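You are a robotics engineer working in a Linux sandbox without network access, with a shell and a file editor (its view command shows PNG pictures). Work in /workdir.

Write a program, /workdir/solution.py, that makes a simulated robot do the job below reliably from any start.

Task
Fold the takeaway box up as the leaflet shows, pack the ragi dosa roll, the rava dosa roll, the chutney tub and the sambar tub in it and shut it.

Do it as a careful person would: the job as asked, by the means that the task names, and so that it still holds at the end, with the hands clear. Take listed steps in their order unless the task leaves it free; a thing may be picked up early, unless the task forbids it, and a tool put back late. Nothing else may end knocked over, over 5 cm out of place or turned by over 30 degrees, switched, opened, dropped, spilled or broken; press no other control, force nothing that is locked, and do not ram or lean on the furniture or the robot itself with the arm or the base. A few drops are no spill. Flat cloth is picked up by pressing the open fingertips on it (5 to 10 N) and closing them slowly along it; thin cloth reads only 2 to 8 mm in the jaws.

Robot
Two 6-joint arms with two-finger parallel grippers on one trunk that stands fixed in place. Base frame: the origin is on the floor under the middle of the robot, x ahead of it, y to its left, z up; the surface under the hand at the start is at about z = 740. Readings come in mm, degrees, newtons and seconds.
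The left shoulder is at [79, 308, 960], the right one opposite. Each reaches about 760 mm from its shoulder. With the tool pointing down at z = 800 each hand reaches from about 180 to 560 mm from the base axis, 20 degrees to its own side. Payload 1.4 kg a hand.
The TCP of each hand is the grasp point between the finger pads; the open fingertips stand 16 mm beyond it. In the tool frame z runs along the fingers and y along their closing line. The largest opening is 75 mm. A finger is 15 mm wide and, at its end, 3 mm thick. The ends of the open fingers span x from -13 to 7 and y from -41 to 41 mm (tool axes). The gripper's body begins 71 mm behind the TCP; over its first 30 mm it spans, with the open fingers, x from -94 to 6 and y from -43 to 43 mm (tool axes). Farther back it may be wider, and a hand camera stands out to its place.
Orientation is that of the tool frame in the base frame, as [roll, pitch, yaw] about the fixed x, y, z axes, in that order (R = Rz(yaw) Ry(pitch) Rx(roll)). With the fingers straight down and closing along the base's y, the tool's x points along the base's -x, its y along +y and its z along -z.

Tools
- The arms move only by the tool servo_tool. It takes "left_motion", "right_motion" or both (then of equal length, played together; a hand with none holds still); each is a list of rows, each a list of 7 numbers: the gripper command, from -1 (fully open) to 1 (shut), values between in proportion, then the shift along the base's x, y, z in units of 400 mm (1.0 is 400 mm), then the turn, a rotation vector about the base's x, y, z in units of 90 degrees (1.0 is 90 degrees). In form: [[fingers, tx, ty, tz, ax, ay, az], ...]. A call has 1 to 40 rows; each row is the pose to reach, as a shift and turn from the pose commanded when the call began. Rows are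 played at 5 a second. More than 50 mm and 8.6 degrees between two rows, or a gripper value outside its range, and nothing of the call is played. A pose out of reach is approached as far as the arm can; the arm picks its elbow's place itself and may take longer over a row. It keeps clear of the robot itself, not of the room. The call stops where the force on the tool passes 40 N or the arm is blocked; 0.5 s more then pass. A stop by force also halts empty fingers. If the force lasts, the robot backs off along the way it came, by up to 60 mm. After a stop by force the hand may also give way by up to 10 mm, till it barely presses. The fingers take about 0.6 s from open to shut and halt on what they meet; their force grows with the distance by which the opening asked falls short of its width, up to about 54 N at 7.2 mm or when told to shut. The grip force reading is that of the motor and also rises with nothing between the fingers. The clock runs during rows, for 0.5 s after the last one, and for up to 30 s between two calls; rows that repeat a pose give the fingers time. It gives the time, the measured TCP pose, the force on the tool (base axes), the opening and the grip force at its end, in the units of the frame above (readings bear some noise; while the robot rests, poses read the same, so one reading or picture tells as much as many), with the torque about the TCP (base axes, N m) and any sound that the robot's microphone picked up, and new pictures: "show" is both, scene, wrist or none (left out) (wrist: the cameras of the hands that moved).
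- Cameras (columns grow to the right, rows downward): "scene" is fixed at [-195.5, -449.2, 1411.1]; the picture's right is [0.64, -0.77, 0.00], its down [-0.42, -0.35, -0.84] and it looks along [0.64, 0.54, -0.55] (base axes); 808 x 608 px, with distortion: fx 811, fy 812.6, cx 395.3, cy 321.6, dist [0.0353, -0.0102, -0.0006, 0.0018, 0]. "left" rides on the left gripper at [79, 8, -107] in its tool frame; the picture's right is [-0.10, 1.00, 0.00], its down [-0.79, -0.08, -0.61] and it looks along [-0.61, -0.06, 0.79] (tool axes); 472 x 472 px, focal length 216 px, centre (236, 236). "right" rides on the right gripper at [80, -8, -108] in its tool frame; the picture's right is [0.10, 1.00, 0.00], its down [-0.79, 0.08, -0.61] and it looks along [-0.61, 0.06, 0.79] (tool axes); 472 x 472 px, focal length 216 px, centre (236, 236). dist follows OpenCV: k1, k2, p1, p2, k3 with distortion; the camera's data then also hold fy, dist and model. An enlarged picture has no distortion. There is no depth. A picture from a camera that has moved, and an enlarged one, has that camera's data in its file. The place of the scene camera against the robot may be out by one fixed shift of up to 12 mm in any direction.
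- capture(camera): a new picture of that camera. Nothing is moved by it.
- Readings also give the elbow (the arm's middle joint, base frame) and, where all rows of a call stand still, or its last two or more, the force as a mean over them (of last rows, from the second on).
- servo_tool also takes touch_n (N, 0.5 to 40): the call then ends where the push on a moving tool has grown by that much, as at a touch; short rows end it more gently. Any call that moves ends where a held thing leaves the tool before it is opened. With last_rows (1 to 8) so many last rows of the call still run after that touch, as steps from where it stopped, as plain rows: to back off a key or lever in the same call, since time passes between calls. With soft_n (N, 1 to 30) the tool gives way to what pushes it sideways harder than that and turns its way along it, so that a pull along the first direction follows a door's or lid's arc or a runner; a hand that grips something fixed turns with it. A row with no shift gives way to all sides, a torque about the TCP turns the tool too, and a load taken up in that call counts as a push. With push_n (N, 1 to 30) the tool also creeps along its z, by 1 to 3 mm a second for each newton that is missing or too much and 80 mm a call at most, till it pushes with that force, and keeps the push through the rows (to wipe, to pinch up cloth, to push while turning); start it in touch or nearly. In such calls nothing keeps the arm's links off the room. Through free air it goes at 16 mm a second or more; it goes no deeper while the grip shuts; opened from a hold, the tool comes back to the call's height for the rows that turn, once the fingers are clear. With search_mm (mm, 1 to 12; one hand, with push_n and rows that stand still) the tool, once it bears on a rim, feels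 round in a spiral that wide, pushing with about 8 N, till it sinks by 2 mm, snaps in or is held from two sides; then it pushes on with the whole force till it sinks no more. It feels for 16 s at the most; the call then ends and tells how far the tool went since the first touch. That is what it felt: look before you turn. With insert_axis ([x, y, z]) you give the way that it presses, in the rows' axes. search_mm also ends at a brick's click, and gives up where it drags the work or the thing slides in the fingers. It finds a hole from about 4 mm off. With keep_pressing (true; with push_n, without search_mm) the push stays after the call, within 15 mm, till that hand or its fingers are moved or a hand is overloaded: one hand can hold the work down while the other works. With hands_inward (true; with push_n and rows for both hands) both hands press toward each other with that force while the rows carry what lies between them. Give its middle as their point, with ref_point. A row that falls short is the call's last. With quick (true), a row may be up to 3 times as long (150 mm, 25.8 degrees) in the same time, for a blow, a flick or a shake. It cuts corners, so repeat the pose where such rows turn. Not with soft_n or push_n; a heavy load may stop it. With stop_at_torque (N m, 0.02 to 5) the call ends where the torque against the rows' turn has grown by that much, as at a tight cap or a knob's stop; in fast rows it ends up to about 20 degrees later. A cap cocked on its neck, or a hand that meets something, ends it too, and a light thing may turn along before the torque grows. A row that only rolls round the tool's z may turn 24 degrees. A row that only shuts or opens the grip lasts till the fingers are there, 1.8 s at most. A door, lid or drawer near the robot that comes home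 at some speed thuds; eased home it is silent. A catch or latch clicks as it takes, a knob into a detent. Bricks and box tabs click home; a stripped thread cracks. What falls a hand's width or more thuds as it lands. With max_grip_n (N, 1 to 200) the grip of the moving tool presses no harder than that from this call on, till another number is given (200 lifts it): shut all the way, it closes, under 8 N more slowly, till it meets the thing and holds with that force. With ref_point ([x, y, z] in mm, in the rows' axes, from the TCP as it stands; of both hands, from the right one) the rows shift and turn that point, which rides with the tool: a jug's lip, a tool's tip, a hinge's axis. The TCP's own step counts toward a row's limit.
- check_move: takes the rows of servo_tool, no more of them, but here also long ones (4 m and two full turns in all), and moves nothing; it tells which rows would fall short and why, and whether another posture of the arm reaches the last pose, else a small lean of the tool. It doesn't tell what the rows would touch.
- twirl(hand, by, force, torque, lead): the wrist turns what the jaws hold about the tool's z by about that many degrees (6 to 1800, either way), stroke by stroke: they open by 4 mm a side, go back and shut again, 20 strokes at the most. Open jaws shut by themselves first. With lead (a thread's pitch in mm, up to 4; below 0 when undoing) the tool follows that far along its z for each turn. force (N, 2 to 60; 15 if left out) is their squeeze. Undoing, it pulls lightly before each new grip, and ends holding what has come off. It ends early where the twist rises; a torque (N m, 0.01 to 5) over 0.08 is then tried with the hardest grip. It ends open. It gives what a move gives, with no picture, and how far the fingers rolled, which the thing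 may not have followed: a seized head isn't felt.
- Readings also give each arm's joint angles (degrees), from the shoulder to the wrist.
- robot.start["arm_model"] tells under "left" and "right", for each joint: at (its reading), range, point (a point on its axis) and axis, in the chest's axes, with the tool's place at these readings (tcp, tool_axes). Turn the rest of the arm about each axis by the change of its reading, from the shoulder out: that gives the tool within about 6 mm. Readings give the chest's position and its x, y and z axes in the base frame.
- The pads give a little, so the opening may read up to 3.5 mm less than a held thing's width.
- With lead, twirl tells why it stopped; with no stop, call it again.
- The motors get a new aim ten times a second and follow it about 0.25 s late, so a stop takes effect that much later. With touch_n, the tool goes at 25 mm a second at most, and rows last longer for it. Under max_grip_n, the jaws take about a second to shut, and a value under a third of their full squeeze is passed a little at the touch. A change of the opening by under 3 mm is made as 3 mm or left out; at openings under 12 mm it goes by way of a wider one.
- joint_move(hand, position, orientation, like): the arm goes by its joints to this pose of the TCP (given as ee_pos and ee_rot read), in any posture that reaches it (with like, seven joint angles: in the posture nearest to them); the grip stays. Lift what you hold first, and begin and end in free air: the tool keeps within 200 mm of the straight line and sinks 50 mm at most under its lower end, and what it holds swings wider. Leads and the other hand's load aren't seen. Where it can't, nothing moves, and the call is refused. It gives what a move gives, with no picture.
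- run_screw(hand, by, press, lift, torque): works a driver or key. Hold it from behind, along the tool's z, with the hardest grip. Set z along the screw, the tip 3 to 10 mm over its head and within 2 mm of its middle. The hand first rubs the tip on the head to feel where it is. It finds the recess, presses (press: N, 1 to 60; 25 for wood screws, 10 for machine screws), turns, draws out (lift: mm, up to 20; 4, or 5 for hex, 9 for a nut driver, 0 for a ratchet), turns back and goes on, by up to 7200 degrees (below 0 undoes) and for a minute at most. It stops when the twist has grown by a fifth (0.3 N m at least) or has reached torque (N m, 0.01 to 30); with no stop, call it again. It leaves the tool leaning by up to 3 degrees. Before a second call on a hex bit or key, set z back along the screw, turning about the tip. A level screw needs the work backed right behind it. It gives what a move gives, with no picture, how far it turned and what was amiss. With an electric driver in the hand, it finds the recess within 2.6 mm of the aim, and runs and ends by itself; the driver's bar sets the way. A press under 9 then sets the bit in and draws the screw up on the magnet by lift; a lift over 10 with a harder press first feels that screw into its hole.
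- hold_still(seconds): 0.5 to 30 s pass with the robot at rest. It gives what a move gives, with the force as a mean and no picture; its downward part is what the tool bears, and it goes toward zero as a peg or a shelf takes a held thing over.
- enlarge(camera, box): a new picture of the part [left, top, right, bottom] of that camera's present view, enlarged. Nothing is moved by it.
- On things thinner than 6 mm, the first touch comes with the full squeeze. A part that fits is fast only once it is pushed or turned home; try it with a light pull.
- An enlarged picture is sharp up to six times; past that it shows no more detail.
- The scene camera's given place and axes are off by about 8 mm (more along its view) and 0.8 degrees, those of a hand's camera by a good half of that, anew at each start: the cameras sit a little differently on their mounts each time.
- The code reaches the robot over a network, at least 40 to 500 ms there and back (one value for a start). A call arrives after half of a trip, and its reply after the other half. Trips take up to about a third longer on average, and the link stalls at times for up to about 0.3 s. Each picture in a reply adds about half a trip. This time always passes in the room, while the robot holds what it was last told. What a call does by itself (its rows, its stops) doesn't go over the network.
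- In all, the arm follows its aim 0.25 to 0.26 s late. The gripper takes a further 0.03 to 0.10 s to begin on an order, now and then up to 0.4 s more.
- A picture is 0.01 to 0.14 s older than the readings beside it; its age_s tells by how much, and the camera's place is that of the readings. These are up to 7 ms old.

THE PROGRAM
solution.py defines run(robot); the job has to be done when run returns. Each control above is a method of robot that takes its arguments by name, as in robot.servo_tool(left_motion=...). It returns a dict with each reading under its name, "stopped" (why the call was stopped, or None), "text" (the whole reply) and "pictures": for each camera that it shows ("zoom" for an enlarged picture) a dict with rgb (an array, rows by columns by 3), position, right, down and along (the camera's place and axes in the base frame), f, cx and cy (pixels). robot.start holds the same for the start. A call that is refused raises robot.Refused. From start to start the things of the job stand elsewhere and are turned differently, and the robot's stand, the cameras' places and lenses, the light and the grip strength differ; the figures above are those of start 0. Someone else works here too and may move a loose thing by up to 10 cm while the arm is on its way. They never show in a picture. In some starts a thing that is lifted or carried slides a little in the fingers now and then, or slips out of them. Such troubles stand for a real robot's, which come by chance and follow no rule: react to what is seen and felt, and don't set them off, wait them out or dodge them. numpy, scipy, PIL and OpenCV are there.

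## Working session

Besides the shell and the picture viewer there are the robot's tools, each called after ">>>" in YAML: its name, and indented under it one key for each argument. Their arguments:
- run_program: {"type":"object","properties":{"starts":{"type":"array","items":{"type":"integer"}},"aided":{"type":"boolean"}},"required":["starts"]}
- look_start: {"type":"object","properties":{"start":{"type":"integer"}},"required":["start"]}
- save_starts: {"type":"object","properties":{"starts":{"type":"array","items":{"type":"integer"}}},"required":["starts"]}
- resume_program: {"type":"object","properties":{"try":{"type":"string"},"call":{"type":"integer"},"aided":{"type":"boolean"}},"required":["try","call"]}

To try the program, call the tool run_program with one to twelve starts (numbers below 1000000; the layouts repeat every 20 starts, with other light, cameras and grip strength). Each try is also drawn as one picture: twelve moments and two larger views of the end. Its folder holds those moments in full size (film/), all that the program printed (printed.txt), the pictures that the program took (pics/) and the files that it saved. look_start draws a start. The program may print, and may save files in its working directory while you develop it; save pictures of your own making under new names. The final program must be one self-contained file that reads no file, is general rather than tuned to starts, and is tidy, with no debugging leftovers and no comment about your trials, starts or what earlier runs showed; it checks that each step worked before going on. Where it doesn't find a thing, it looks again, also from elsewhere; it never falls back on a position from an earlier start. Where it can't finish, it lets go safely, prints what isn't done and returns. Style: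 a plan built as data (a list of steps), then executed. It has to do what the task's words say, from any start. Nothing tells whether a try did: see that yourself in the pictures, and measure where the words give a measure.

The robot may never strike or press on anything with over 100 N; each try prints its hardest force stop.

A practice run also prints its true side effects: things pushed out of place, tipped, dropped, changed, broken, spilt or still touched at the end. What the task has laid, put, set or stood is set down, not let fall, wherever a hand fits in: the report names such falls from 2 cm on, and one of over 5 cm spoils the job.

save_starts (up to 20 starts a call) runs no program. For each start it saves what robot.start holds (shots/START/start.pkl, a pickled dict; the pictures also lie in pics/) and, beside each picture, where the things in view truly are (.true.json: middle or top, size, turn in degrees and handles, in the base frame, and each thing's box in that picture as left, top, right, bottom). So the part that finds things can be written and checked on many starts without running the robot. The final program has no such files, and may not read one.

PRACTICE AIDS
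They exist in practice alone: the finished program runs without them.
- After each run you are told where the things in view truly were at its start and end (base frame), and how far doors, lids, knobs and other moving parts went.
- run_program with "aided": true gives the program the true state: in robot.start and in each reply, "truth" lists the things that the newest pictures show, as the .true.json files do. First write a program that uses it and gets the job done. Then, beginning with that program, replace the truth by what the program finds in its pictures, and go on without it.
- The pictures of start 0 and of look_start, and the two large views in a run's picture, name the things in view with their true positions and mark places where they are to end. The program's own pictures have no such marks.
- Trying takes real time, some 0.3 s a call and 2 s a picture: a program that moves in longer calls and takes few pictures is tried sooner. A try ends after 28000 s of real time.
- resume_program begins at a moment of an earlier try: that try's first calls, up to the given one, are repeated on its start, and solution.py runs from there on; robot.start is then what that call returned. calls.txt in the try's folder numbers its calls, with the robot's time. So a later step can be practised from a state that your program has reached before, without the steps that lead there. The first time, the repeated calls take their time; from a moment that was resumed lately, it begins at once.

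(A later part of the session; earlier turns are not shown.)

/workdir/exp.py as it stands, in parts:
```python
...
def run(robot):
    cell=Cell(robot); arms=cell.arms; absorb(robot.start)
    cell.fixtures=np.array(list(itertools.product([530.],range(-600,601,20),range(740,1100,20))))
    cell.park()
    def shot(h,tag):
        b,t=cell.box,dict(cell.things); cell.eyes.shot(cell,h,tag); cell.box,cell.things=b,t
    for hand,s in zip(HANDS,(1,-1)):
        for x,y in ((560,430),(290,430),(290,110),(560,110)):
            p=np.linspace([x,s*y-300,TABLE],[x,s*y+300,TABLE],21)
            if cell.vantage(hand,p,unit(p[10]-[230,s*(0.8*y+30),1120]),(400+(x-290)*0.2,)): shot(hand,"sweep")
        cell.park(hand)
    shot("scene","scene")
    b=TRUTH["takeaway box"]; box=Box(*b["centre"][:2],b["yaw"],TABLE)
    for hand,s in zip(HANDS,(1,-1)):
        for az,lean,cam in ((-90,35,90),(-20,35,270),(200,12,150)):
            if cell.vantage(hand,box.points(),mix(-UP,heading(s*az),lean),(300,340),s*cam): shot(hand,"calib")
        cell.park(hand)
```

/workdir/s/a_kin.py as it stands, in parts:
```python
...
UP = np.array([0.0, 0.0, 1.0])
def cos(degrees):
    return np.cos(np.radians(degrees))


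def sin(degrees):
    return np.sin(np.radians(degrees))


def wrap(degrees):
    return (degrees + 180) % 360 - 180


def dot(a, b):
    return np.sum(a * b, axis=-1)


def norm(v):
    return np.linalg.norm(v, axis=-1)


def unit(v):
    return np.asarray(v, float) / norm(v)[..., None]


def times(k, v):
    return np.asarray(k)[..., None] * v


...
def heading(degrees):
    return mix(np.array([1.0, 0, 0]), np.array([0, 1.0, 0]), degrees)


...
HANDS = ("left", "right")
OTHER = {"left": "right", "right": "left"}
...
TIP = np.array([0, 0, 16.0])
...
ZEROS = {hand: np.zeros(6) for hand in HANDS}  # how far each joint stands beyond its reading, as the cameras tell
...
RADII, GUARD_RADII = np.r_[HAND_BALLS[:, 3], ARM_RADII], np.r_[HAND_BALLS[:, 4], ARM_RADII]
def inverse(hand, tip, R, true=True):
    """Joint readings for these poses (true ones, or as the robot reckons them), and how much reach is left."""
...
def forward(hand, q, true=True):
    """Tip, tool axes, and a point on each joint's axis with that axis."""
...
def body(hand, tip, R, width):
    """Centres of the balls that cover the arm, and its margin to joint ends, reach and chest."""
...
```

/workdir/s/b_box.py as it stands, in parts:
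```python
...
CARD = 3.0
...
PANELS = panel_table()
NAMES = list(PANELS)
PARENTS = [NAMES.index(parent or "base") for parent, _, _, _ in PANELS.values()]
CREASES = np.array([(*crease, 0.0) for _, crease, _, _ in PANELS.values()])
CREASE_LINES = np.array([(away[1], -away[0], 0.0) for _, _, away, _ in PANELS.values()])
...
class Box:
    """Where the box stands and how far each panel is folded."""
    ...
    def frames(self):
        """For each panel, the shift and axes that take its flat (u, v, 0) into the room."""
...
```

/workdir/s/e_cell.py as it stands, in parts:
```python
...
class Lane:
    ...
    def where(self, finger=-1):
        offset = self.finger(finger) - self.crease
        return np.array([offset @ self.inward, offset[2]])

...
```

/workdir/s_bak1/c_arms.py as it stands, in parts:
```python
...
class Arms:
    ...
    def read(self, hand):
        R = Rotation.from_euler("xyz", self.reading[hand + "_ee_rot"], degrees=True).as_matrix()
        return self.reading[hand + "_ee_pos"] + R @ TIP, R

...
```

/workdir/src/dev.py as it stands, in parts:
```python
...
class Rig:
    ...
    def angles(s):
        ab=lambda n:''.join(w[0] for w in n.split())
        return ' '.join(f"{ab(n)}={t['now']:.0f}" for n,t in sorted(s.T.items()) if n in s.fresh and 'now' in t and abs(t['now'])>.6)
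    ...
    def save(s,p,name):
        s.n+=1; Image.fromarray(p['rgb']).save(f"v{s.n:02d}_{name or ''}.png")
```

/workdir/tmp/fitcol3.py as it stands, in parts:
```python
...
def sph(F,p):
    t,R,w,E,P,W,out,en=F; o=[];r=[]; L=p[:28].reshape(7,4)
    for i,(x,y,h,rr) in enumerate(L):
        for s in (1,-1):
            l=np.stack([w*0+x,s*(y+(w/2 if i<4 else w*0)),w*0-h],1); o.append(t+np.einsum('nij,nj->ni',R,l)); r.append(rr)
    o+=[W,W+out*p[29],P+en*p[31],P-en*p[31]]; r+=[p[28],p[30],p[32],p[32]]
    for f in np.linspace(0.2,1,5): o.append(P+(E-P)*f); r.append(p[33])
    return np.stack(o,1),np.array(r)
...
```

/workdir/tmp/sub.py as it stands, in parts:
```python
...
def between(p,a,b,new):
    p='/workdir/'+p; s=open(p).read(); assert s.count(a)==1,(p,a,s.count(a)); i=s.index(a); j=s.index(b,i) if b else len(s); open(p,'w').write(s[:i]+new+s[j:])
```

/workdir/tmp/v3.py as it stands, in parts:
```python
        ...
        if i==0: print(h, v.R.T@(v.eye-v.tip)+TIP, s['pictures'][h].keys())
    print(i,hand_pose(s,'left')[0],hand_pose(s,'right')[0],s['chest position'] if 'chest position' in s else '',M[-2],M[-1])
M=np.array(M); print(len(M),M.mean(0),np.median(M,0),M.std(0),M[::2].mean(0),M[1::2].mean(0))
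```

View /workdir/tmp/m.png

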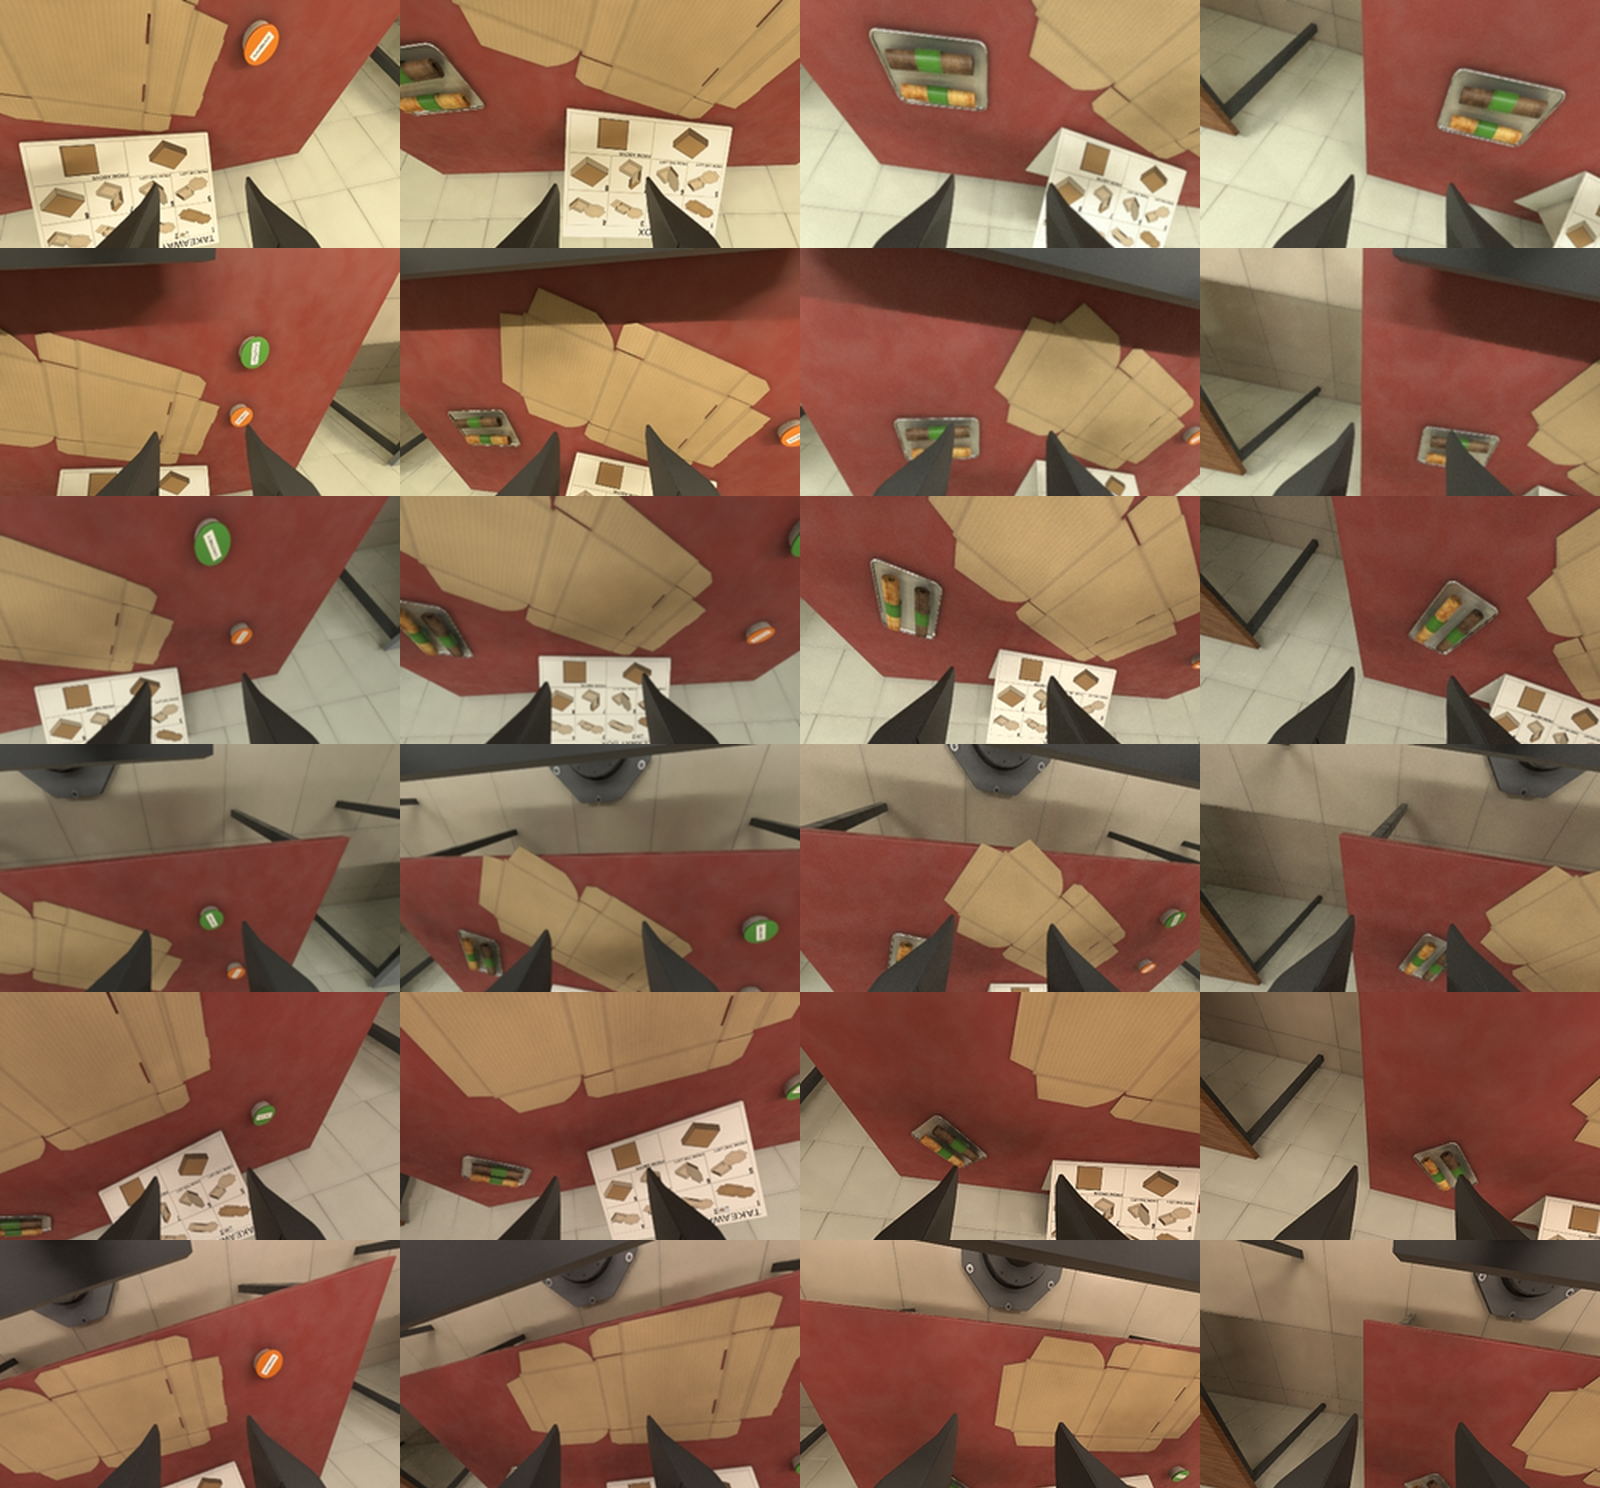

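```bash
cd /workdir && cat > s/d_eyes.py <<'E'


# ------------------------------------------------------------------ seeing

TABLE = 740.0
CAMERA = np.array([79.5, 0, -123.5])  # from the fingertips, in the tool's axes
FINGERTIPS = np.array([[5.5, -39, -2.5], [5.5, 39, -2.5]])  # where that camera sees the open fingers end
HAND_ERROR = np.array([0.7, 0.7, 0.7, 3, 3, 3])  # turn and shift that the joints' zeros leave unexplained
ZERO_ERROR = np.radians([1, 1, 1.5, 3, 3, 3])


def ramp(value, low, high):
    return np.clip((value - low) / (high - low), 0, 1)


def edge_table():
    """Points along the panels' edges, and the half planes that bound each panel."""
    points, fences = [], np.zeros((len(NAMES), 6, 3))
    for index, (parent, crease, away, outline) in enumerate(PANELS.values()):
        outline = np.array(outline, float)
        for k, (a, b) in enumerate(zip(outline, np.roll(outline, -1, axis=0))):
            out = unit((b - a)[::-1] * [1, -1])
            out *= np.sign(out @ (a - outline.mean(axis=0)))
            fences[index, k] = *out, out @ a
            if parent is None or abs((a - crease) @ away) + abs((b - crease) @ away) > 1:
                count = int(norm(b - a) / 8)
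                points += [(index, *(a + (b - a) * (i + 0.5) / count), *unit(b - a)) for i in range(count)]
    points = np.array(points)
    return points[:, 0].astype(int), points[:, 1:3], points[:, 3:], fences


EDGE_PANEL, EDGE_POINT, EDGE_WAY, FENCES = edge_table()
CORNERS = np.array([(outline + outline[-1:] * 2)[:6] for _, _, _, outline in PANELS.values()])
HANGS_ON = np.eye(len(NAMES), dtype=bool)
for child, parent in enumerate(PARENTS):
    HANGS_ON[child] |= HANGS_ON[parent]


def sample(image, pixels):
    pixels = np.asarray(pixels, np.float32) - 0.5
    return cv2.remap(image, pixels.reshape(len(pixels), -1, 2), None, cv2.INTER_LINEAR).reshape(pixels.shape[:-1])


class View:
    """A picture from a hand's camera, sorted by colour, with the place from which it was taken."""

    def __init__(self, picture, hand, q, mount, other_arm):
        self.f, self.centre = picture["f"], np.array([picture["cx"], picture["cy"]], float)
        rgb = picture["rgb"].astype(np.float32)
        if picture.get("dist") is not None:
            lens = np.array([[self.f, 0, picture["cx"]], [0, picture.get("fy", self.f), picture["cy"]], [0, 0, 1]])
            rgb = cv2.undistort(rgb, lens, np.array(picture["dist"], float))
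        tip, R = forward(hand, q, true=False)[:2]
        self.hand, self.q, self.mount, self.error = hand, q, mount, np.zeros(6)
        self.offset, self.facing = (picture["position"] - tip) @ R, [picture[k] for k in ("right", "down", "along")] @ R
        self.shift(0)

        light = np.log(cv2.GaussianBlur(rgb, (0, 0), 0.8) + 4)
        grey = np.median(light[330:460, 190:290], axis=(0, 1))
        light -= grey - grey.mean()
        red, yellow = light[..., 0] - light[..., 1], light[..., 1] - light[..., 2]
        bright = light.max(axis=-1)
        shade = ramp(bright, np.log(150), np.log(100))
        self.red, self.yellow, self.bright = red, yellow, bright
        self.card = ramp(yellow - 0.09 * shade, 0.15, 0.22) * ramp(red - 0.3 * yellow, 0.42, 0.2) * ramp(red, -0.08, 0.06)
        self.slopes = [cv2.Sobel(bright, -1, dx, 1 - dx) / 8 for dx in (1, 0)]

        self.dark = (np.hypot(red, yellow - 0.03) < 0.19) & (bright < np.log(105))
        self.hidden = cv2.morphologyEx(self.dark.astype(np.uint8), cv2.MORPH_OPEN, np.ones((3, 3)))
        for pixel, depth, radius in zip(*self.project(other_arm), RADII):
            if depth > radius:
                cv2.circle(self.hidden, pixel.astype(int).tolist(), int((radius + 6) * self.f / depth), 1, -1)
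        self.clear = 1 - cv2.dilate(self.hidden, np.ones((7, 7))).astype(np.float32)
        self.votes = cv2.resize((2 * self.card - 1) * (1 - self.hidden), None, fx=0.25, fy=0.25, interpolation=cv2.INTER_AREA)

    def shift(self, change):
        """Correct the hand's pose: a turn about its fingertips (degrees) and a shift."""
        self.error = self.error + change
        tip, R, self.joint_points, self.joint_axes = forward(self.hand, self.q)
        self.tip, self.R = tip + self.error[3:], Rotation.from_rotvec(self.error[:3], degrees=True).as_matrix() @ R
        self.eye, self.axes = self.tip + self.R @ (self.offset + self.mount), self.facing @ self.R.T

    def project(self, points):
        seen = (points - self.eye) @ self.axes.T
        return self.centre + self.f * seen[..., :2] / np.maximum(seen[..., 2:], 1), seen[..., 2]

    def rays(self, pixels):
        return (pixels - self.centre) / self.f @ self.axes[:2] + self.axes[2]

    def mount_error(self):
        """How far the camera sits from its given place, told by where the open fingertips show."""
        lines, sums = [], []
        for fingertip in self.tip + FINGERTIPS @ self.R.T:
            left, top = self.project(fingertip)[0].astype(int) - 26
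            rows, columns = np.nonzero(self.hidden[top:top + 52, left:left + 52])
            if not len(rows) or rows.min() < 2:
                return np.full(3, np.nan)
            top += rows.min() - 2
            rows, columns = np.nonzero(self.dark[top:top + 20, left:left + 52])
            end = [left + columns[rows <= rows.min() + 1].mean() + 0.5, top + rows.min()]
            ray = unit(self.rays(np.array(end)))
            lines.append(np.eye(3) - np.outer(ray, ray))
            sums.append(lines[-1] @ (fingertip - self.eye))
        return self.mount + np.linalg.solve(sum(lines), sum(sums)) @ self.R

    def cast(self, shifts, axes, pixels):
        """Which panel each pixel shows (-1 for none), and at what depth."""
        eye = np.einsum("pk,pkj->pj", self.eye - shifts, axes)[:, None]
        rays = self.rays(pixels) @ axes
        depth = -eye[..., 2] / (rays[..., 2] + 1e-9)
        flat = eye[..., :2] + times(depth, rays[..., :2])
        inside = (flat @ np.swapaxes(FENCES[..., :2], 1, 2) <= FENCES[:, None, :, 2] + 1).all(axis=-1)
        depth = np.where(inside & (depth > 0), depth, 1e6)
        return np.where(depth.min(axis=0) < 1e6, depth.argmin(axis=0), -1), depth.min(axis=0)

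    def edges(self, shifts, axes, wanted=True):
        """The box's edges that should show: panel, point, pixel, direction across, and whether it is an outline."""
        points = shifts[EDGE_PANEL] + np.einsum("nij,nj->ni", axes[EDGE_PANEL, :, :2], EDGE_POINT)
        pixels, depth = self.project(points)
        keep = wanted & (depth > 30) & (np.abs(pixels - self.centre) < self.centre - 4).all(axis=1)
        keep &= sample(self.clear, pixels) > 0.5
        panel, points, pixels, depth = EDGE_PANEL[keep], points[keep], pixels[keep], depth[keep]
        ways = np.einsum("nij,nj->ni", axes[panel, :, :2], EDGE_WAY[keep])
        across = unit((self.project(points + ways)[0] - pixels + 1e-9)[:, ::-1] * [1, -1])
        shown, reach = self.cast(shifts, axes, np.concatenate([pixels, pixels + 3 * across, pixels - 3 * across]))
        (_, ahead, behind), (nearest, far_ahead, far_behind) = shown.reshape(3, -1), reach.reshape(3, -1)
        outline = (ahead < 0) != (behind < 0)
        tilt = np.abs(dot(axes[ahead, :, 2], axes[behind, :, 2]))
        step = np.maximum(np.minimum(far_ahead, far_behind) - depth, (ahead != behind) * np.abs(far_ahead - far_behind) - 8)
        keep = (nearest > depth - 4) & (outline | (tilt < cos(30)) | (step > 6))
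        across *= np.where(behind < 0, -1, 1)[:, None]
        faces = axes[panel, :, 2] * CARD / 2
        points = points + times(outline * np.sign(dot(self.project(points + faces)[0] - pixels, across)), faces)
        return panel[keep], points[keep], self.project(points[keep])[0], across[keep], outline[keep]

    def contrast(self, pixels, across, outline, reach):
        """How much each edge shows at each whole offset within reach."""
        if not len(pixels):
            return np.zeros((0, 2 * reach + 1))
        line = pixels[:, None] + np.arange(-reach - 3, reach + 4)[:, None] * across[:, None]
        slope = np.abs(sum(sample(image, line) * across[:, k:k + 1] for k, image in enumerate(self.slopes)))
        crease = np.tanh(cv2.filter2D(slope, -1, np.array([[1, 2, 3, 2, 1]]) / 9) / 0.05)
        card = sample(self.card, line)
        rim = cv2.filter2D(card, -1, np.array([[1, 2, 3, 0, -3, -2, -1]]) / 6)
        inner = crease * cv2.filter2D(card, -1, np.ones((1, 7)) / 7)
        return (np.where(outline[:, None], rim, inner) * sample(self.clear, line))[:, 3:-3]

    def cover(self, shifts, axes):
        """The votes within the box's silhouette: 1 for card, -1 for something else, 0 where the robot is."""
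        mask = np.zeros(self.votes.shape, np.uint8)
        pixels, depth = self.project(shifts[:, None] + CORNERS @ np.swapaxes(axes[..., :2], 1, 2))
        for outline in (pixels.clip(-8000, 8000) * 4 - 8).astype(np.int32)[depth.min(axis=1) > 5]:
            cv2.fillConvexPoly(mask, outline, 1, shift=4)
        return self.votes[mask > 0]


def refine(box, views, reaches, slack, drift=40.0, learn=False):
    """Move the box, its creases and the cameras till the model's edges lie on those in the pictures.

    slack: how far each crease may be off; drift: how far the box may be; learn: find the joints' zeros too.
    """
    start = np.r_[box.origin[:2], box.yaw, [box.angles[name] for name in NAMES]]
    spreads = np.r_[drift, drift, drift / 2.5, [slack.get(name, 0.7) for name in NAMES],
                    np.tile(ZERO_ERROR, 2), np.tile(HAND_ERROR, len(views))]
    now, zeros = start.copy(), len(start)
    for reach in reaches:
        shifts, axes = box.frames()
        hinges, lines = shifts + np.einsum("pij,pj->pi", axes, CREASES), np.einsum("pij,pj->pi", axes, CREASE_LINES)
        lines[0] = 0
        normal = np.diag(spreads ** -2)
        pull = -np.concatenate([now - start, *ZEROS.values()] + [view.error for view in views]) / spreads ** 2
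        for k, view in enumerate(views):
            panel, points, pixels, across, outline = view.edges(shifts, axes)
            contrast = view.contrast(pixels, across, outline, reach)
            offsets = np.arange(-reach, reach + 1)
            peak = np.argmax(contrast * (1 - 0.5 * np.abs(offsets) / reach), axis=1)
            near = np.maximum(contrast - 0.5 * contrast.max(axis=1, initial=0)[:, None], 0)
            near *= np.abs(offsets - offsets[peak, None]) <= 2
            miss = near @ offsets / (near.sum(axis=1) + 1e-6)
            weight = ramp(contrast[np.arange(len(peak)), peak], 0.25, 0.7) * np.where(outline, 1, 0.4 * (reach < 9))
            weight /= (1 + (3 * miss / reach) ** 2) * (2 + reach / 3) ** 2
            sideways = across @ view.axes[:2] - times(dot(across, pixels - view.centre) / view.f, view.axes[2])
            gain = times(view.f / view.project(points)[1], sideways)

            def swing(pivots, directions):
                return dot(np.cross(points[:, None] - pivots, gain[:, None]), directions)

            J = np.zeros((len(panel), len(spreads)))
            J[:, :3] = np.c_[gain[:, :2], np.radians(swing(box.origin, UP))]
            J[:, 3:zeros] = np.radians(swing(hinges, lines)) * HANGS_ON[panel]
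            J[:, zeros + 6 * HANDS.index(view.hand):][:, :6] = -swing(view.joint_points, view.joint_axes) * learn
            J[:, zeros + 12 + 6 * k:][:, :6] = -np.c_[np.radians(swing(view.tip, np.eye(3))), gain]
            normal += J.T @ times(weight, J)
            pull += J.T @ (weight * miss)
        change = np.linalg.solve(normal, pull)
        now += change[:zeros]
        parts = change[zeros:].reshape(-1, 6)
        for hand, part in zip(HANDS, parts):
            ZEROS[hand] += part * learn
        for view, part in zip(views, parts[2:]):
            view.shift(part)
        box = Box(*now[:3], box.origin[2], dict(zip(NAMES, now[3:])))
    return box


# The table as seen from above.
GRAIN = 4.0
GRID = np.stack(np.meshgrid(np.arange(60, 960, GRAIN), np.arange(-760, 760, GRAIN), indexing="ij"), axis=-1)


def from_above(views, layer, height):
    """A colour layer of the pictures, laid on a level plane; near pictures count most."""
    points, total, weight = np.dstack([GRID, np.full(GRID.shape[:2], height)]), 0, 1e-3
    for view in views:
        pixels, depth = view.project(points)
        share = sample(view.clear, pixels) * (depth > 0) * (300 / norm(points - view.eye)) ** 4
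        total, weight = total + share * sample(layer(view).astype(np.float32), pixels), weight + share
    return (total / weight).astype(np.float32)


def stencil(reach, shape):
    """A function of a thing's own (u, v), drawn at the grid's grain."""
    line = GRAIN * np.arange(-(reach // GRAIN), reach // GRAIN + 1)
    return shape(*np.meshgrid(line, line, indexing="ij")).astype(np.float32)


def match(pairs, yaws):
    """The (x, y, yaw) at which stencils lie best on their maps, and how well."""
    best = (-np.inf, None)
    for yaw in yaws:
        score = 0
        for layer, shape in pairs:
            spin = cv2.getRotationMatrix2D((len(shape) // 2,) * 2, float(yaw), 1)
            score = score + cv2.filter2D(layer, -1, cv2.warpAffine(shape, spin, shape.shape), borderType=cv2.BORDER_CONSTANT)
        if score.max() > best[0]:
            row, column = np.unravel_index(np.argmax(score), score.shape)
            near = np.s_[max(row - 2, 0):row + 3, max(column - 2, 0):column + 3]
            peak = np.maximum(score[near] - score.max() + 0.1 * abs(score.max()), 1e-9)
            best = (score.max(), np.r_[np.tensordot(peak, GRID[near]) / peak.sum(), yaw])
    return best[1], best[0]


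def blank_shape(u, v):
    outside = (np.stack([u, v], axis=-1) @ FENCES[:, None, :, :2].swapaxes(2, 3) - FENCES[:, None, None, :, 2])
    outside = outside.max(axis=-1).min(axis=0)
    return np.where(outside < 3, 1, -1.0 * (outside < 30)) / np.sum(outside < 3)
E
cat > tmp/vis.py <<'E'
import sys,pickle,glob,time
for f in ('a_kin','b_box','c_arms','d_eyes'): exec(open(f'/workdir/s/{f}.py').read())
from PIL import Image,ImageDraw
np.set_printoptions(precision=1,suppress=True,linewidth=200)
def hand_pose(r,h):
    R=Rotation.from_euler('xyz',r[h+'_ee_rot'],degrees=True).as_matrix(); return r[h+'_ee_pos']+R@TIP,R
def mkview(s,mount=np.zeros(3)):
    h=s['camera']; r=s['reading']; o=OTHER[h]
    v=View(s['picture'],h,inverse(h,*hand_pose(r,h),true=False)[0],mount,body(o,*hand_pose(r,o),r[o+'_width'])[0]); v.rgb=s['picture']['rgb']; v.s=s; return v
def load(run): return [pickle.load(open(f,'rb')) for f in sorted(glob.glob(f'/workdir/runs/{run}/shot*.pkl'))]
def true_box(T):
    b=T['takeaway box']; return Box(*b['centre'][:2],b['yaw'],740,{n:t['now'] for n,t in T.items() if 'now' in t})
def draw(v,box,text='',W=472):
    im=Image.fromarray(v.rgb).resize((W,W),Image.LANCZOS); d=ImageDraw.Draw(im); k=W/472
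    p,pts,px,ac,ol=v.edges(*box.frames())
    for q,o in zip(px*k,ol): d.ellipse([q[0]-1,q[1]-1,q[0]+.5,q[1]+.5],fill='cyan' if o else 'blue')
    d.text((2,2),text,fill='white'); return im
def sheet(ims,cols,crop=1.0):
    w,h=ims[0].width,int(ims[0].height*crop); o=Image.new('RGB',(w*cols,h*((len(ims)+cols-1)//cols)))
    for i,im in enumerate(ims): o.paste(im.crop((0,0,w,h)),(w*(i%cols),h*(i//cols)))
    o.save('/workdir/tmp/m.png')
E
cat > tmp/v5.py <<'E'
exec(open('/workdir/tmp/vis.py').read())
def calibrated(r,verbose=True):
    S=load(f'068_start{r}'); T=S[-1]['known']; tb=true_box(T)
    for h in HANDS: ZEROS[h][:]=0
    V=[mkview(s) for s in S if s['camera']!='scene']
    for h in HANDS:
        M=np.array([v.mount_error() for v in V if v.hand==h]); m=np.nanmedian(M,axis=0)
        if verbose: print('  mount',h,m,np.nanstd(M,0),np.isnan(M[:,0]).sum())
        for v in V:
            if v.hand==h: v.mount=m; v.shift(0)
    t=time.time(); card=from_above(V[:8],lambda v:2*v.card-1,TABLE); sh=stencil(420,blank_shape)
    p,sc=match([(card,sh)],range(0,360,5)); p2,sc2=match([(card,sh)],p[2]+np.arange(150,211,5))
    box=Box(*p,TABLE); t1=time.time()
    box=refine(box,V,(24,16,16,12,12,8,8,5,4,3,3),{},learn=True)
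    if verbose:
        print(r,'true',tb.origin[:2],tb.yaw,'coarse',p,round(sc,2),round(sc2,2),'fine',box.origin[:2],round(box.yaw,1),'t',round(t1-t,1),round(time.time()-t1,1))
        print('  zeros',np.degrees(ZEROS['left']),np.degrees(ZEROS['right']),'rms',np.sqrt(np.mean([v.error**2 for v in V],0)),'max',np.abs([v.error for v in V]).max(0))
        print('  cover',np.array([v.cover(*box.frames()).sum()/(np.abs(v.cover(*box.frames())).sum()+1) for v in V]).round(2).tolist())
    return V,box,T
if __name__=='__main__':
  for r in (0,8,10,12,15): calibrated(r)
E
python3 tmp/v5.py
```

```text
  mount left [ 7.7  0.4 -9.7] [0.8 0.4 0.7] 0
  mount right [-0.1 -1.1 -0.8] [2.9 1.1 4.8] 0
0 true [418. 252.] 159.0 coarse [415.7 252.1 160. ] 1.04 1.01 fine [421.7 241.8] 157.0 t 0.5 0.3
  zeros [-0.5 -0.8  0.6 -1.1 -0.1 -2.5] [-1.3  0.2 -0.   2.2  0.2 -2.7] rms [0.3 0.2 0.1 0.7 0.8 0.9] max [0.6 0.4 0.3 2.1 1.6 1.7]
  cover [0.97, 0.96, 0.96, 0.97, 0.0, 0.93, 0.97, 0.98, 0.92, 0.97, 0.97, -0.35, 0.98, -0.21]
  mount left [ 5.   0.6 -1.6] [4.6 2.6 7.5] 0
  mount right [ 2.6  2.1 -6.5] [1.2 0.6 2.7] 1
8 true [393.  65.] 16.0 coarse [387.8  55.4  15. ] 1.14 1.04 fine [394.4  75.7] 17.2 t 0.5 0.3
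  zeros [ 0.1 -0.4 -0.1  1.1  2.7 -0.6] [ 0.6 -0.4  0.1 -1.7  0.8  0.1] rms [0.3 0.2 0.2 0.9 1.  0.9] max [0.7 0.4 0.4 2.4 1.9 1.8]
  cover [0.94, 0.96, 0.95, 0.95, 0.95, 0.94, 0.96, 0.97, -0.87, 0.98, -0.45, 0.96, 0.59, 0.96]
  mount left [ 2.4  3.1 -0.1] [ 7.7  3.3 14. ] 0
  mount right [-3.  -1.5 -1. ] [0.5 0.3 0.7] 1
10 true [546. 139.] 147.0 coarse [547.4 128.6 145. ] 1.1 1.01 fine [552.1 134.2] 147.0 t 0.5 0.3
  zeros [ 0.6 -0.6  0.4 -0.2 -0.7 -1.6] [-0.6 -0.2 -0.7 -0.   0.6 -1.1] rms [0.3 0.2 0.2 1.3 0.8 0.9] max [0.6 0.5 0.4 3.1 1.8 1.9]
  cover [0.95, 0.92, 0.94, 0.96, 0.87, 0.97, 0.94, 0.96, -0.96, 0.65, 0.74, 0.58, 0.98, 0.51]
  mount left [ 5.7 -2.1 -6.3] [4.3 1.9 6.5] 0
  mount right [-6.1 -5.4  7.5] [0.1 0.3 0.4] 3
12 true [393. 252.] 178.0 coarse [384.  256.2 185. ] 0.94 0.93 fine [388.  249.2] 177.5 t 0.5 0.3
  zeros [-0.9 -0.7  0.4  1.  -0.   7.9] [-0.5 -0.1 -0.3  4.  -0.5 -0.7] rms [0.3 0.1 0.1 0.4 0.9 0.7] max [0.5 0.4 0.3 0.8 2.  2. ]
  cover [0.97, 0.95, 0.95, 0.97, 0.79, 0.95, 0.96, 0.94, 0.67, 0.98, 0.98, -1.0, -0.02, -1.0]
  mount left [ 1.1 -1.2  2.7] [5.4 1.5 6.2] 0
  mount right [-4.4  0.9 -4.3] [0.6 0.5 0.7] 1
15 true [303. 106.] -169.0 coarse [304.3  96.5 190. ] 1.14 1.06 fine [303.4 108. ] 192.0 t 0.4 0.3
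  zeros [ 0.5 -0.3  0.1  0.7  0.7 -2.6] [ 0.1  0.1 -0.2 -0.7  1.8 -0.8] rms [0.4 0.3 0.1 0.9 0.8 1.1] max [0.7 0.6 0.3 1.6 1.7 2.2]
  cover [0.96, 0.98, 0.97, 0.95, 0.96, 0.94, 0.96, 0.97, 0.14, 0.97, 0.26, 0.99, 0.98, 0.98]
```

```bash
cd /workdir && cat > tmp/v6.py <<'E'
__name__='x'
exec(open('/workdir/tmp/v5.py').read())
ims=[]
for r,ks in ((0,(11,13)),(8,(8,10)),(12,(11,12,13,8))):
    V,box,T=calibrated(r,False)
    for k in ks: ims.append(draw(V[k],box,f'{r}/{k} {V[k].eye} {V[k].R[:,2]}',360))
sheet(ims,4)
E
python3 tmp/v6.py
```

```text
(no output)
```

View /workdir/tmp/m.png

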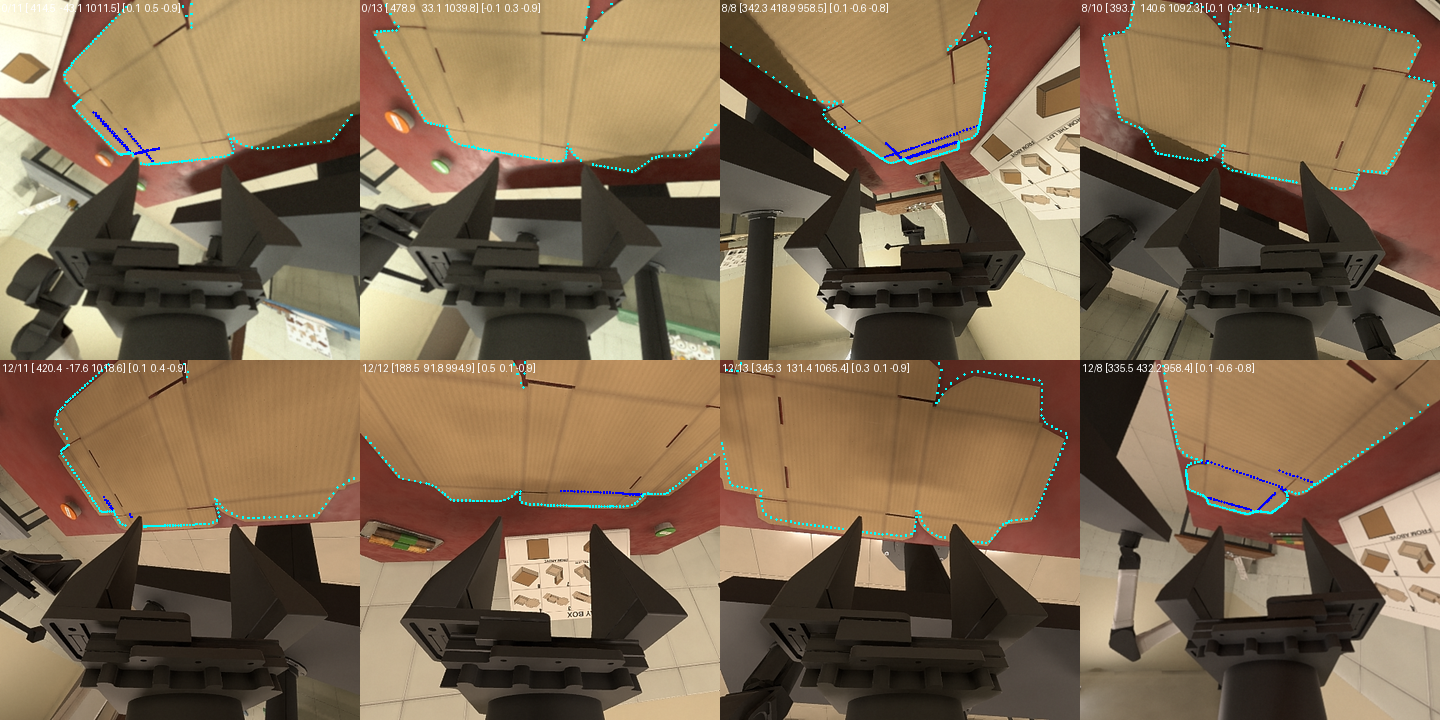

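```bash
cd /workdir && cat > tmp/v6.py <<'E'
__name__='x'
exec(open('/workdir/tmp/v5.py').read())
np.set_printoptions(precision=2)
for r in (0,8,12):
    V,box,T=calibrated(r,False)
    for h in HANDS:
      out=[]
      for v in V:
        if v.hand!=h: continue
        L=np.log(cv2.GaussianBlur(v.rgb.astype(np.float32),(0,0),.8)+4); C=np.dstack([L[...,0]-L[...,1],L[...,1]-L[...,2],np.exp(L.max(-1))]).astype(np.float32)
        px,d=v.project(box.points()); k=(sample(v.clear,px)>.5)&(d>0)
        c=np.median([sample(np.ascontiguousarray(C[...,i]),px[k]) for i in range(3)],axis=1) if k.any() else np.zeros(3)
        g=np.median(C[330:460,190:290],axis=(0,1))
        out.append('%.2f,%.2f,%3.0f/%.2f,%.2f,%2.0f'%(*c,*g))
      print(r,h[0],' | '.join(out))
E
python3 tmp/v6.py
```

```text
0 l 0.22,0.46,188/0.08,0.23,59 | 0.21,0.45,186/0.07,0.20,69 | 0.21,0.45,198/0.06,0.19,78 | 0.21,0.45,187/0.08,0.23,53 | 0.21,0.44,203/0.11,0.23,65 | 0.21,0.45,200/0.08,0.21,67 | 0.21,0.45,189/0.07,0.21,67
0 r 0.00,0.00,  0/0.02,0.13,60 | 0.16,0.36,179/0.01,0.11,69 | 0.16,0.37,184/0.01,0.10,74 | 0.16,0.37,183/0.02,0.13,56 | 0.16,0.37,189/0.04,0.19,50 | 0.16,0.37,190/0.02,0.13,52 | 0.16,0.37,193/0.03,0.19,54
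8 l 0.21,0.41,155/0.07,0.17,45 | 0.21,0.40,173/0.06,0.13,62 | 0.21,0.40,174/0.05,0.13,62 | 0.21,0.40,166/0.07,0.17,42 | 0.20,0.40,177/0.13,0.22,42 | 0.20,0.40,170/0.06,0.16,43 | 0.21,0.40,162/0.07,0.21,46
8 r 0.20,0.38,193/0.06,0.15,53 | 0.20,0.39,159/0.05,0.13,54 | 0.20,0.39,176/0.04,0.11,67 | 0.20,0.39,172/0.06,0.15,43 | 0.20,0.39,172/0.06,0.14,46 | 0.20,0.40,166/0.07,0.18,36 | 0.20,0.39,171/0.06,0.15,45
12 l 0.26,0.37,155/0.12,0.12,44 | 0.25,0.37,169/0.10,0.09,57 | 0.26,0.37,162/0.10,0.09,55 | 0.26,0.37,168/0.12,0.12,40 | 0.25,0.37,168/0.17,0.15,42 | 0.25,0.36,177/0.11,0.10,51 | 0.25,0.37,166/0.11,0.10,52
12 r 0.26,0.40,182/0.13,0.17,50 | 0.27,0.41,174/0.12,0.14,57 | 0.27,0.41,179/0.12,0.13,65 | 0.27,0.41,174/0.13,0.18,46 | 0.27,0.41,164/0.16,0.25,42 | 0.27,0.41,168/0.14,0.19,41 | 0.28,0.42,163/0.16,0.26,39
```

```bash
cd /workdir && python3 - <<'E'
import sys; sys.path.insert(0,'tmp'); from sub import *
f='s/d_eyes.py'
between(f,'''        rgb = picture["rgb"].astype(np.float32)
''','''        tip, R = forward(hand, q, true=False)''','')
sub(f,'def __init__(self, picture, hand, q, mount, other_arm):','def __init__(self, picture, hand, q, mount, tint, other_arm):')
between(f,'''        light = np.log(cv2.GaussianBlur(rgb''','''        shade = ramp(''','''        red, yellow, bright = np.moveaxis(colours(picture) - tint, -1, 0).astype(np.float32, order="C")
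''')
sub(f,'''class View:
''','''def colours(picture):
    """For each pixel, as logarithms: red over green, green over blue, and brightness."""
    rgb = picture["rgb"].astype(np.float32)
    if picture.get("dist") is not None:
        lens = np.array([[picture["f"], 0, picture["cx"]], [0, picture.get("fy", picture["f"]), picture["cy"]], [0, 0, 1]])
        rgb = cv2.undistort(rgb, lens, np.array(picture["dist"], float))
    light = np.log(cv2.GaussianBlur(rgb, (0, 0), 0.8) + 4)
    return np.dstack([light[..., :2] - light[..., 1:], light.max(axis=-1)])


def tint_of(pictures):
    """A camera's colour cast: first guessed from the grey gripper, then told by the card."""
    pixels = np.array([colours(picture) for picture in pictures])
    card = np.median(pixels[:, 330:460, 190:290], axis=(0, 1, 2)) + CARD_COLOUR
    pixels = pixels[:, :240:2, ::2]
    for _ in range(4):
        near = pixels[(norm((pixels - card)[..., :2]) < 0.08) & (pixels[..., 2] > np.log(100))]
        card = np.median(near, axis=0) if len(near) > 500 else np.r_[card[:2], CARD_COLOUR[2]]
    return card - CARD_COLOUR


class View:
''')
sub(f,'''ZERO_ERROR = ''','''CARD_COLOUR = np.array([0.145, 0.255, np.log(180)])
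ZERO_ERROR = ''')
sub(f,'''        (_, ahead, behind), (nearest, far_ahead, far_behind) = shown.reshape(3, -1), reach.reshape(3, -1)
''','''        _, ahead, behind = shown.reshape(3, -1)
''')
between(f,'''        step = np.maximum(np.minimum(far_ahead''','''        across *= ''','''        step = np.maximum(*(np.abs(dot(points - shifts[beside], axes[beside, :, 2])) for beside in (ahead, behind)))
        keep = (reach[:len(depth)] > depth - 4) & (outline | (tilt < cos(30)) | (step > 5))
''')
sub(f,'''    def cover(self, shifts''','''    def support(self, shifts, axes, wanted=True):
        """How well each of the box's edges shows just where it should, and which of them are outlines."""
        _, _, pixels, across, outline = self.edges(shifts, axes, wanted)
        return self.contrast(pixels, across, outline, 1).max(axis=1), outline

    def cover(self, shifts''')
sub('tmp/vis.py','def mkview(s,mount=np.zeros(3)):','def mkview(s,mount=np.zeros(3),tint=0):')
sub('tmp/vis.py','[0],mount,body','[0],mount,tint,body')
sub('tmp/v5.py',"    V=[mkview(s) for s in S if s['camera']!='scene']","    tint={h:tint_of([s['picture'] for s in S[:8] if s['camera']==h]) for h in HANDS}\n    V=[mkview(s,tint=tint[s['camera']]) for s in S if s['camera']!='scene']")
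sub('tmp/v5.py',"    box=refine(box,V,(24","""    for pp in (p2,p):
        b=refine(Box(*pp,TABLE),V[:8],(24,16,12,8,5,4,3),{},learn=True); sp=np.concatenate([v.support(*b.frames())[0] for v in V[:8]])
        if verbose: print('  hyp',round(sp.mean(),2),b.origin[:2],round(b.yaw,1),np.degrees(ZEROS['left']),np.degrees(ZEROS['right']))
        for h in HANDS: ZEROS[h][:]=0
        for v in V: v.shift(-v.error)
    box=refine(box,V,(24""")
E
python3 tmp/v5.py
```

```text
  mount left [ 8.   0.3 -9.4] [0.6 0.3 1.1] 0
  mount right [ 0.4 -0.7 -0.8] [4.2 1.8 6.4] 0
  hyp 0.38 [348.8  91.3] 338.2 [-0.3 -0.4 -0.5  0.8  0.2 -2.6] [-0.5 -0.2 -0.5  2.5 -0.2 -2.1]
  hyp 0.84 [418.9 245.8] 157.5 [-0.2 -0.5  0.3 -0.7 -0.  -2.7] [-0.6  0.1 -0.1  1.8  0.2 -2.6]
0 true [418. 252.] 159.0 coarse [415.7 252.3 160. ] 1.07 1.04 fine [420.4 243.9] 157.1 t 0.6 0.6
  zeros [-0.6 -0.8  0.7 -1.   0.  -2.6] [-1.3  0.4  0.1  1.9  0.5 -2.8] rms [0.2 0.2 0.1 0.8 0.9 0.6] max [0.5 0.4 0.2 2.6 1.9 1.1]
  cover [0.98, 0.96, 0.96, 0.99, 0.0, 0.93, 0.96, 0.98, 0.97, 0.98, 0.98, 0.98, 0.99, 0.98]
  mount left [ 4.3  0.6 -1.8] [1.4 1.1 0.8] 0
  mount right [ 2.6  1.8 -7.5] [0.9 0.4 1.4] 1
  hyp 0.47 [338.6 231.9] 196.7 [-0.5 -0.1 -0.6  1.6  2.   0.9] [-0.1 -0.1 -0.2 -0.4  1.6 -0. ]
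  hyp 0.85 [394.6  73. ] 17.1 [ 0.1 -0.1  0.   0.8  2.3 -0.6] [ 0.5 -0.2 -0.  -1.6  1.   0.3]
8 true [393.  65.] 16.0 coarse [388.6  55.5  15. ] 1.17 1.07 fine [393.4  74.7] 17.3 t 0.5 0.6
  zeros [ 0.3  0.1 -0.4  1.3  2.5 -0.5] [ 0.6 -0.1  0.1 -1.8  1.   0. ] rms [0.3 0.2 0.1 0.9 1.  0.7] max [0.6 0.5 0.3 2.1 2.5 1.1]
  cover [0.97, 0.96, 0.95, 0.99, 0.92, 0.94, 0.96, 0.98, 0.98, 0.98, 0.97, 0.97, 0.98, 0.97]
  mount left [ 2.3  3.1 -0.6] [ 7.5  3.5 13.6] 0
  mount right [-3.1 -1.5 -0.4] [4.5 2.3 5. ] 0
  hyp 0.51 [441.9   3.5] 326.8 [ 0.3  0.3  0.3  0.4 -0.4 -2. ] [ 0.4 -0.2 -0.6  0.2  1.1 -1.7]
  hyp 0.89 [549.  138.1] 147.5 [ 0.5  0.   0.3 -0.1 -0.6 -2.1] [-0.1 -0.3 -0.5 -0.5  0.7 -1.1]
10 true [546. 139.] 147.0 coarse [548.1 128.5 145. ] 1.16 1.06 fine [548.2 138.7] 147.5 t 0.6 0.7
  zeros [ 0.6 -0.1  0.2  0.1 -0.5 -1.8] [-0.2 -0.1 -0.5 -0.2  0.8 -1.2] rms [0.3 0.2 0.1 0.7 0.8 0.7] max [0.6 0.6 0.2 1.  1.4 1.5]
  cover [0.97, 0.91, 0.94, 0.98, 0.94, 0.96, 0.94, 0.98, 0.98, 0.98, 0.99, 0.98, 0.98, 0.97]
  mount left [ 5.8 -2.2 -6.9] [4.5 1.9 7.1] 0
  mount right [-5.4 -5.6  7.7] [6.  4.  8.8] 2
  hyp 0.45 [375.   84.9] 358.7 [ 0.1 -0.1  0.5  1.5 -0.1  6.2] [ 0.1 -0.4 -0.2  3.9 -0.3 -0.1]
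  hyp 0.84 [388.2 251.7] 177.8 [-0.9 -0.4  0.5  0.9  0.3  7.5] [-0.   0.1 -0.2  3.6 -0.4 -0.6]
12 true [393. 252.] 178.0 coarse [408.1 256.1 180. ] 0.97 0.96 fine [386.7 246.7] 177.3 t 0.6 0.5
  zeros [-1.2 -0.5  0.5  1.  -0.   7.7] [-0.8  0.4 -0.6  4.4 -0.6 -0.8] rms [0.3 0.2 0.1 0.7 0.8 0.7] max [0.5 0.4 0.3 1.4 1.7 1.8]
  cover [0.98, 0.96, 0.95, 0.99, 0.85, 0.93, 0.95, 0.98, 0.98, 0.98, 0.98, 0.98, 0.99, 0.98]
  mount left [ 1.  -1.2  2.9] [5.2 1.6 6.2] 0
  mount right [-4.5  0.9 -4. ] [0.8 0.4 0.8] 1
  hyp 0.46 [336.9 -57.7] 369.7 [ 0.1 -0.3 -0.3  0.8  0.6 -2.7] [ 0.2 -0.4 -0.9  0.1  1.7 -0.6]
  hyp 0.88 [303.4 108.3] 191.9 [ 0.4 -0.2 -0.   0.5  0.6 -2.5] [-0.  -0.3 -0.3 -0.4  2.  -0.8]
15 true [303. 106.] -169.0 coarse [304.6  96.5 190. ] 1.15 1.07 fine [303.3 108.1] 192.0 t 0.6 0.5
  zeros [ 0.5 -0.2  0.3  0.4  0.6 -2.6] [-0.   0.  -0.1 -0.7  1.9 -0.9] rms [0.4 0.3 0.1 0.7 0.7 1. ] max [0.6 0.6 0.2 1.3 1.7 1.7]
  cover [0.97, 0.97, 0.97, 0.97, 0.96, 0.94, 0.96, 0.98, 0.97, 0.98, 0.97, 0.99, 0.98, 0.98]
```

```bash
cd /workdir && cat > tmp/v6.py <<'E'
__name__='x'
exec(open('/workdir/tmp/v5.py').read())
ims=[]; Z=[]
for r in (0,8,10,12,15):
    V,box,T=calibrated(r,False); tb=true_box(T)
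    for k in range(6):
        b=refine(Box(*((box.origin*(5-k)+tb.origin*k)/5)[:2],box.yaw+wrap(tb.yaw-box.yaw)*k/5,740),V,(8,5,4,3),{},drift=.1,learn=True)
    print(r,np.degrees(ZEROS['left']),np.degrees(ZEROS['right']),'rms',np.sqrt(np.mean([v.error**2 for v in V],0))); Z+=[np.degrees(z) for z in ZEROS.values()]
    row=[]
    rgb=np.dstack([from_above(V,lambda v:v.rgb[...,c],765) for c in range(3)]).astype(np.uint8)
    ims.append(Image.fromarray(rgb[::-1,::-1]).resize((760,450),Image.LANCZOS))
    np.set_printoptions(precision=2)
    L=[from_above(V,lambda v:getattr(v,k),765) for k in ('red','yellow','bright')]
    def at(n,u,v):
        t=T[n]; P=np.array(t['centre'])+np.outer(u,heading(t['yaw']))+np.outer(v,heading(t['yaw']+90)); ij=((P[:,:2]-GRID[0,0])/GRAIN).round().astype(int)
        c=np.array([l[ij[:,0],ij[:,1]] for l in L]); c[2]=np.exp(c[2]); return '%.2f,%.2f,%.0f(%.2f,%.2f)'%(*np.median(c,1),*c.std(1)[:2])
    vs=np.r_[-60:-24:4,28:61:4]; a=np.arange(0,360,20)
    print('   ragi',at('ragi dosa roll',vs*0,vs),'rava',at('rava dosa roll',vs*0,vs),'band',at('ragi dosa roll',[0,0,0],[-8,0,8]),'chut',at('chutney tub',20*cos(a),20*sin(a)),'samb',at('sambar tub',20*cos(a),20*sin(a)),'tab',at('sambar tub',60*cos(a),60*sin(a)),'steel',at('steel dosa platter',vs*0,vs))
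    np.set_printoptions(precision=1)
print(np.sqrt(np.mean(np.square(Z),0)),np.mean(Z,0))
sheet(ims[:4],2)
E
python3 tmp/v6.py
```

```text
0 [ 0.4 -1.1  1.  -0.8  0.4 -3.4] [-0.9  1.3 -0.9  1.4  0.7 -4.1] rms [0.3 0.3 0.2 1.2 1.1 0.7]
   ragi 0.21,0.23,107(0.04,0.03) rava 0.29,0.54,183(0.06,0.03) band -0.45,0.78,129(0.03,0.05) chut -0.39,0.59,166(0.11,0.23) samb 0.46,0.72,227(0.12,0.26) tab 0.57,0.06,146(0.03,0.01) steel 0.07,0.13,131(0.01,0.02)
8 [-0.8  0.5 -0.7  0.8  2.4 -0.4] [-0.  -0.8  0.8 -1.3  0.6  0.6] rms [0.3 0.3 0.2 1.4 1.3 1. ]
   ragi 0.23,0.24,113(0.01,0.01) rava 0.31,0.60,187(0.07,0.06) band -0.48,0.86,134(0.00,0.01) chut -0.38,0.53,156(0.12,0.22) samb 0.49,0.65,199(0.15,0.25) tab 0.59,0.07,115(0.03,0.01) steel 0.06,0.11,142(0.02,0.00)
10 [ 0.6 -0.4  0.5  0.2 -0.6 -1.4] [-0.1 -0.3 -0.3  0.   0.9 -0.6] rms [0.3 0.2 0.2 0.8 0.9 0.7]
   ragi 0.22,0.23,93(0.03,0.02) rava 0.33,0.55,162(0.08,0.06) band -0.44,0.75,112(0.02,0.01) chut -0.47,0.69,145(0.15,0.21) samb 0.42,0.42,206(0.13,0.22) tab 0.59,0.05,124(0.04,0.01) steel 0.03,0.21,110(0.05,0.11)
12 [-0.6  0.1  0.1  0.6  0.2  7.8] [-1.   1.4 -1.5  3.8 -0.4 -1.6] rms [0.5 0.3 0.1 1.2 1.5 0.9]Traceback (most recent call last):
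  File "/workdir/tmp/v6.py", line 18, in <module>
    print('   ragi',at('ragi dosa roll',vs*0,vs),'rava',at('rava dosa roll',vs*0,vs),'band',at('ragi dosa roll',[0,0,0],[-8,0,8]),'chut',at('chutney tub',20*cos(a),20*sin(a)),'samb',at('sambar tub',20*cos(a),20*sin(a)),'tab',at('sambar tub',60*cos(a),60*sin(a)),'steel',at('steel dosa platter',vs*0,vs))
                                                                                                                                                                                                                                                                              ~~^^^^^^^^^^^^^^^^^^^^^^^^^^^^^^
  File "/workdir/tmp/v6.py", line 15, in at
    t=T[n]; P=np.array(t['centre'])+np.outer(u,heading(t['yaw']))+np.outer(v,heading(t['yaw']+90)); ij=((P[:,:2]-GRID[0,0])/GRAIN).round().astype(int)
      ~^^^
KeyError: 'steel dosa platter'
```

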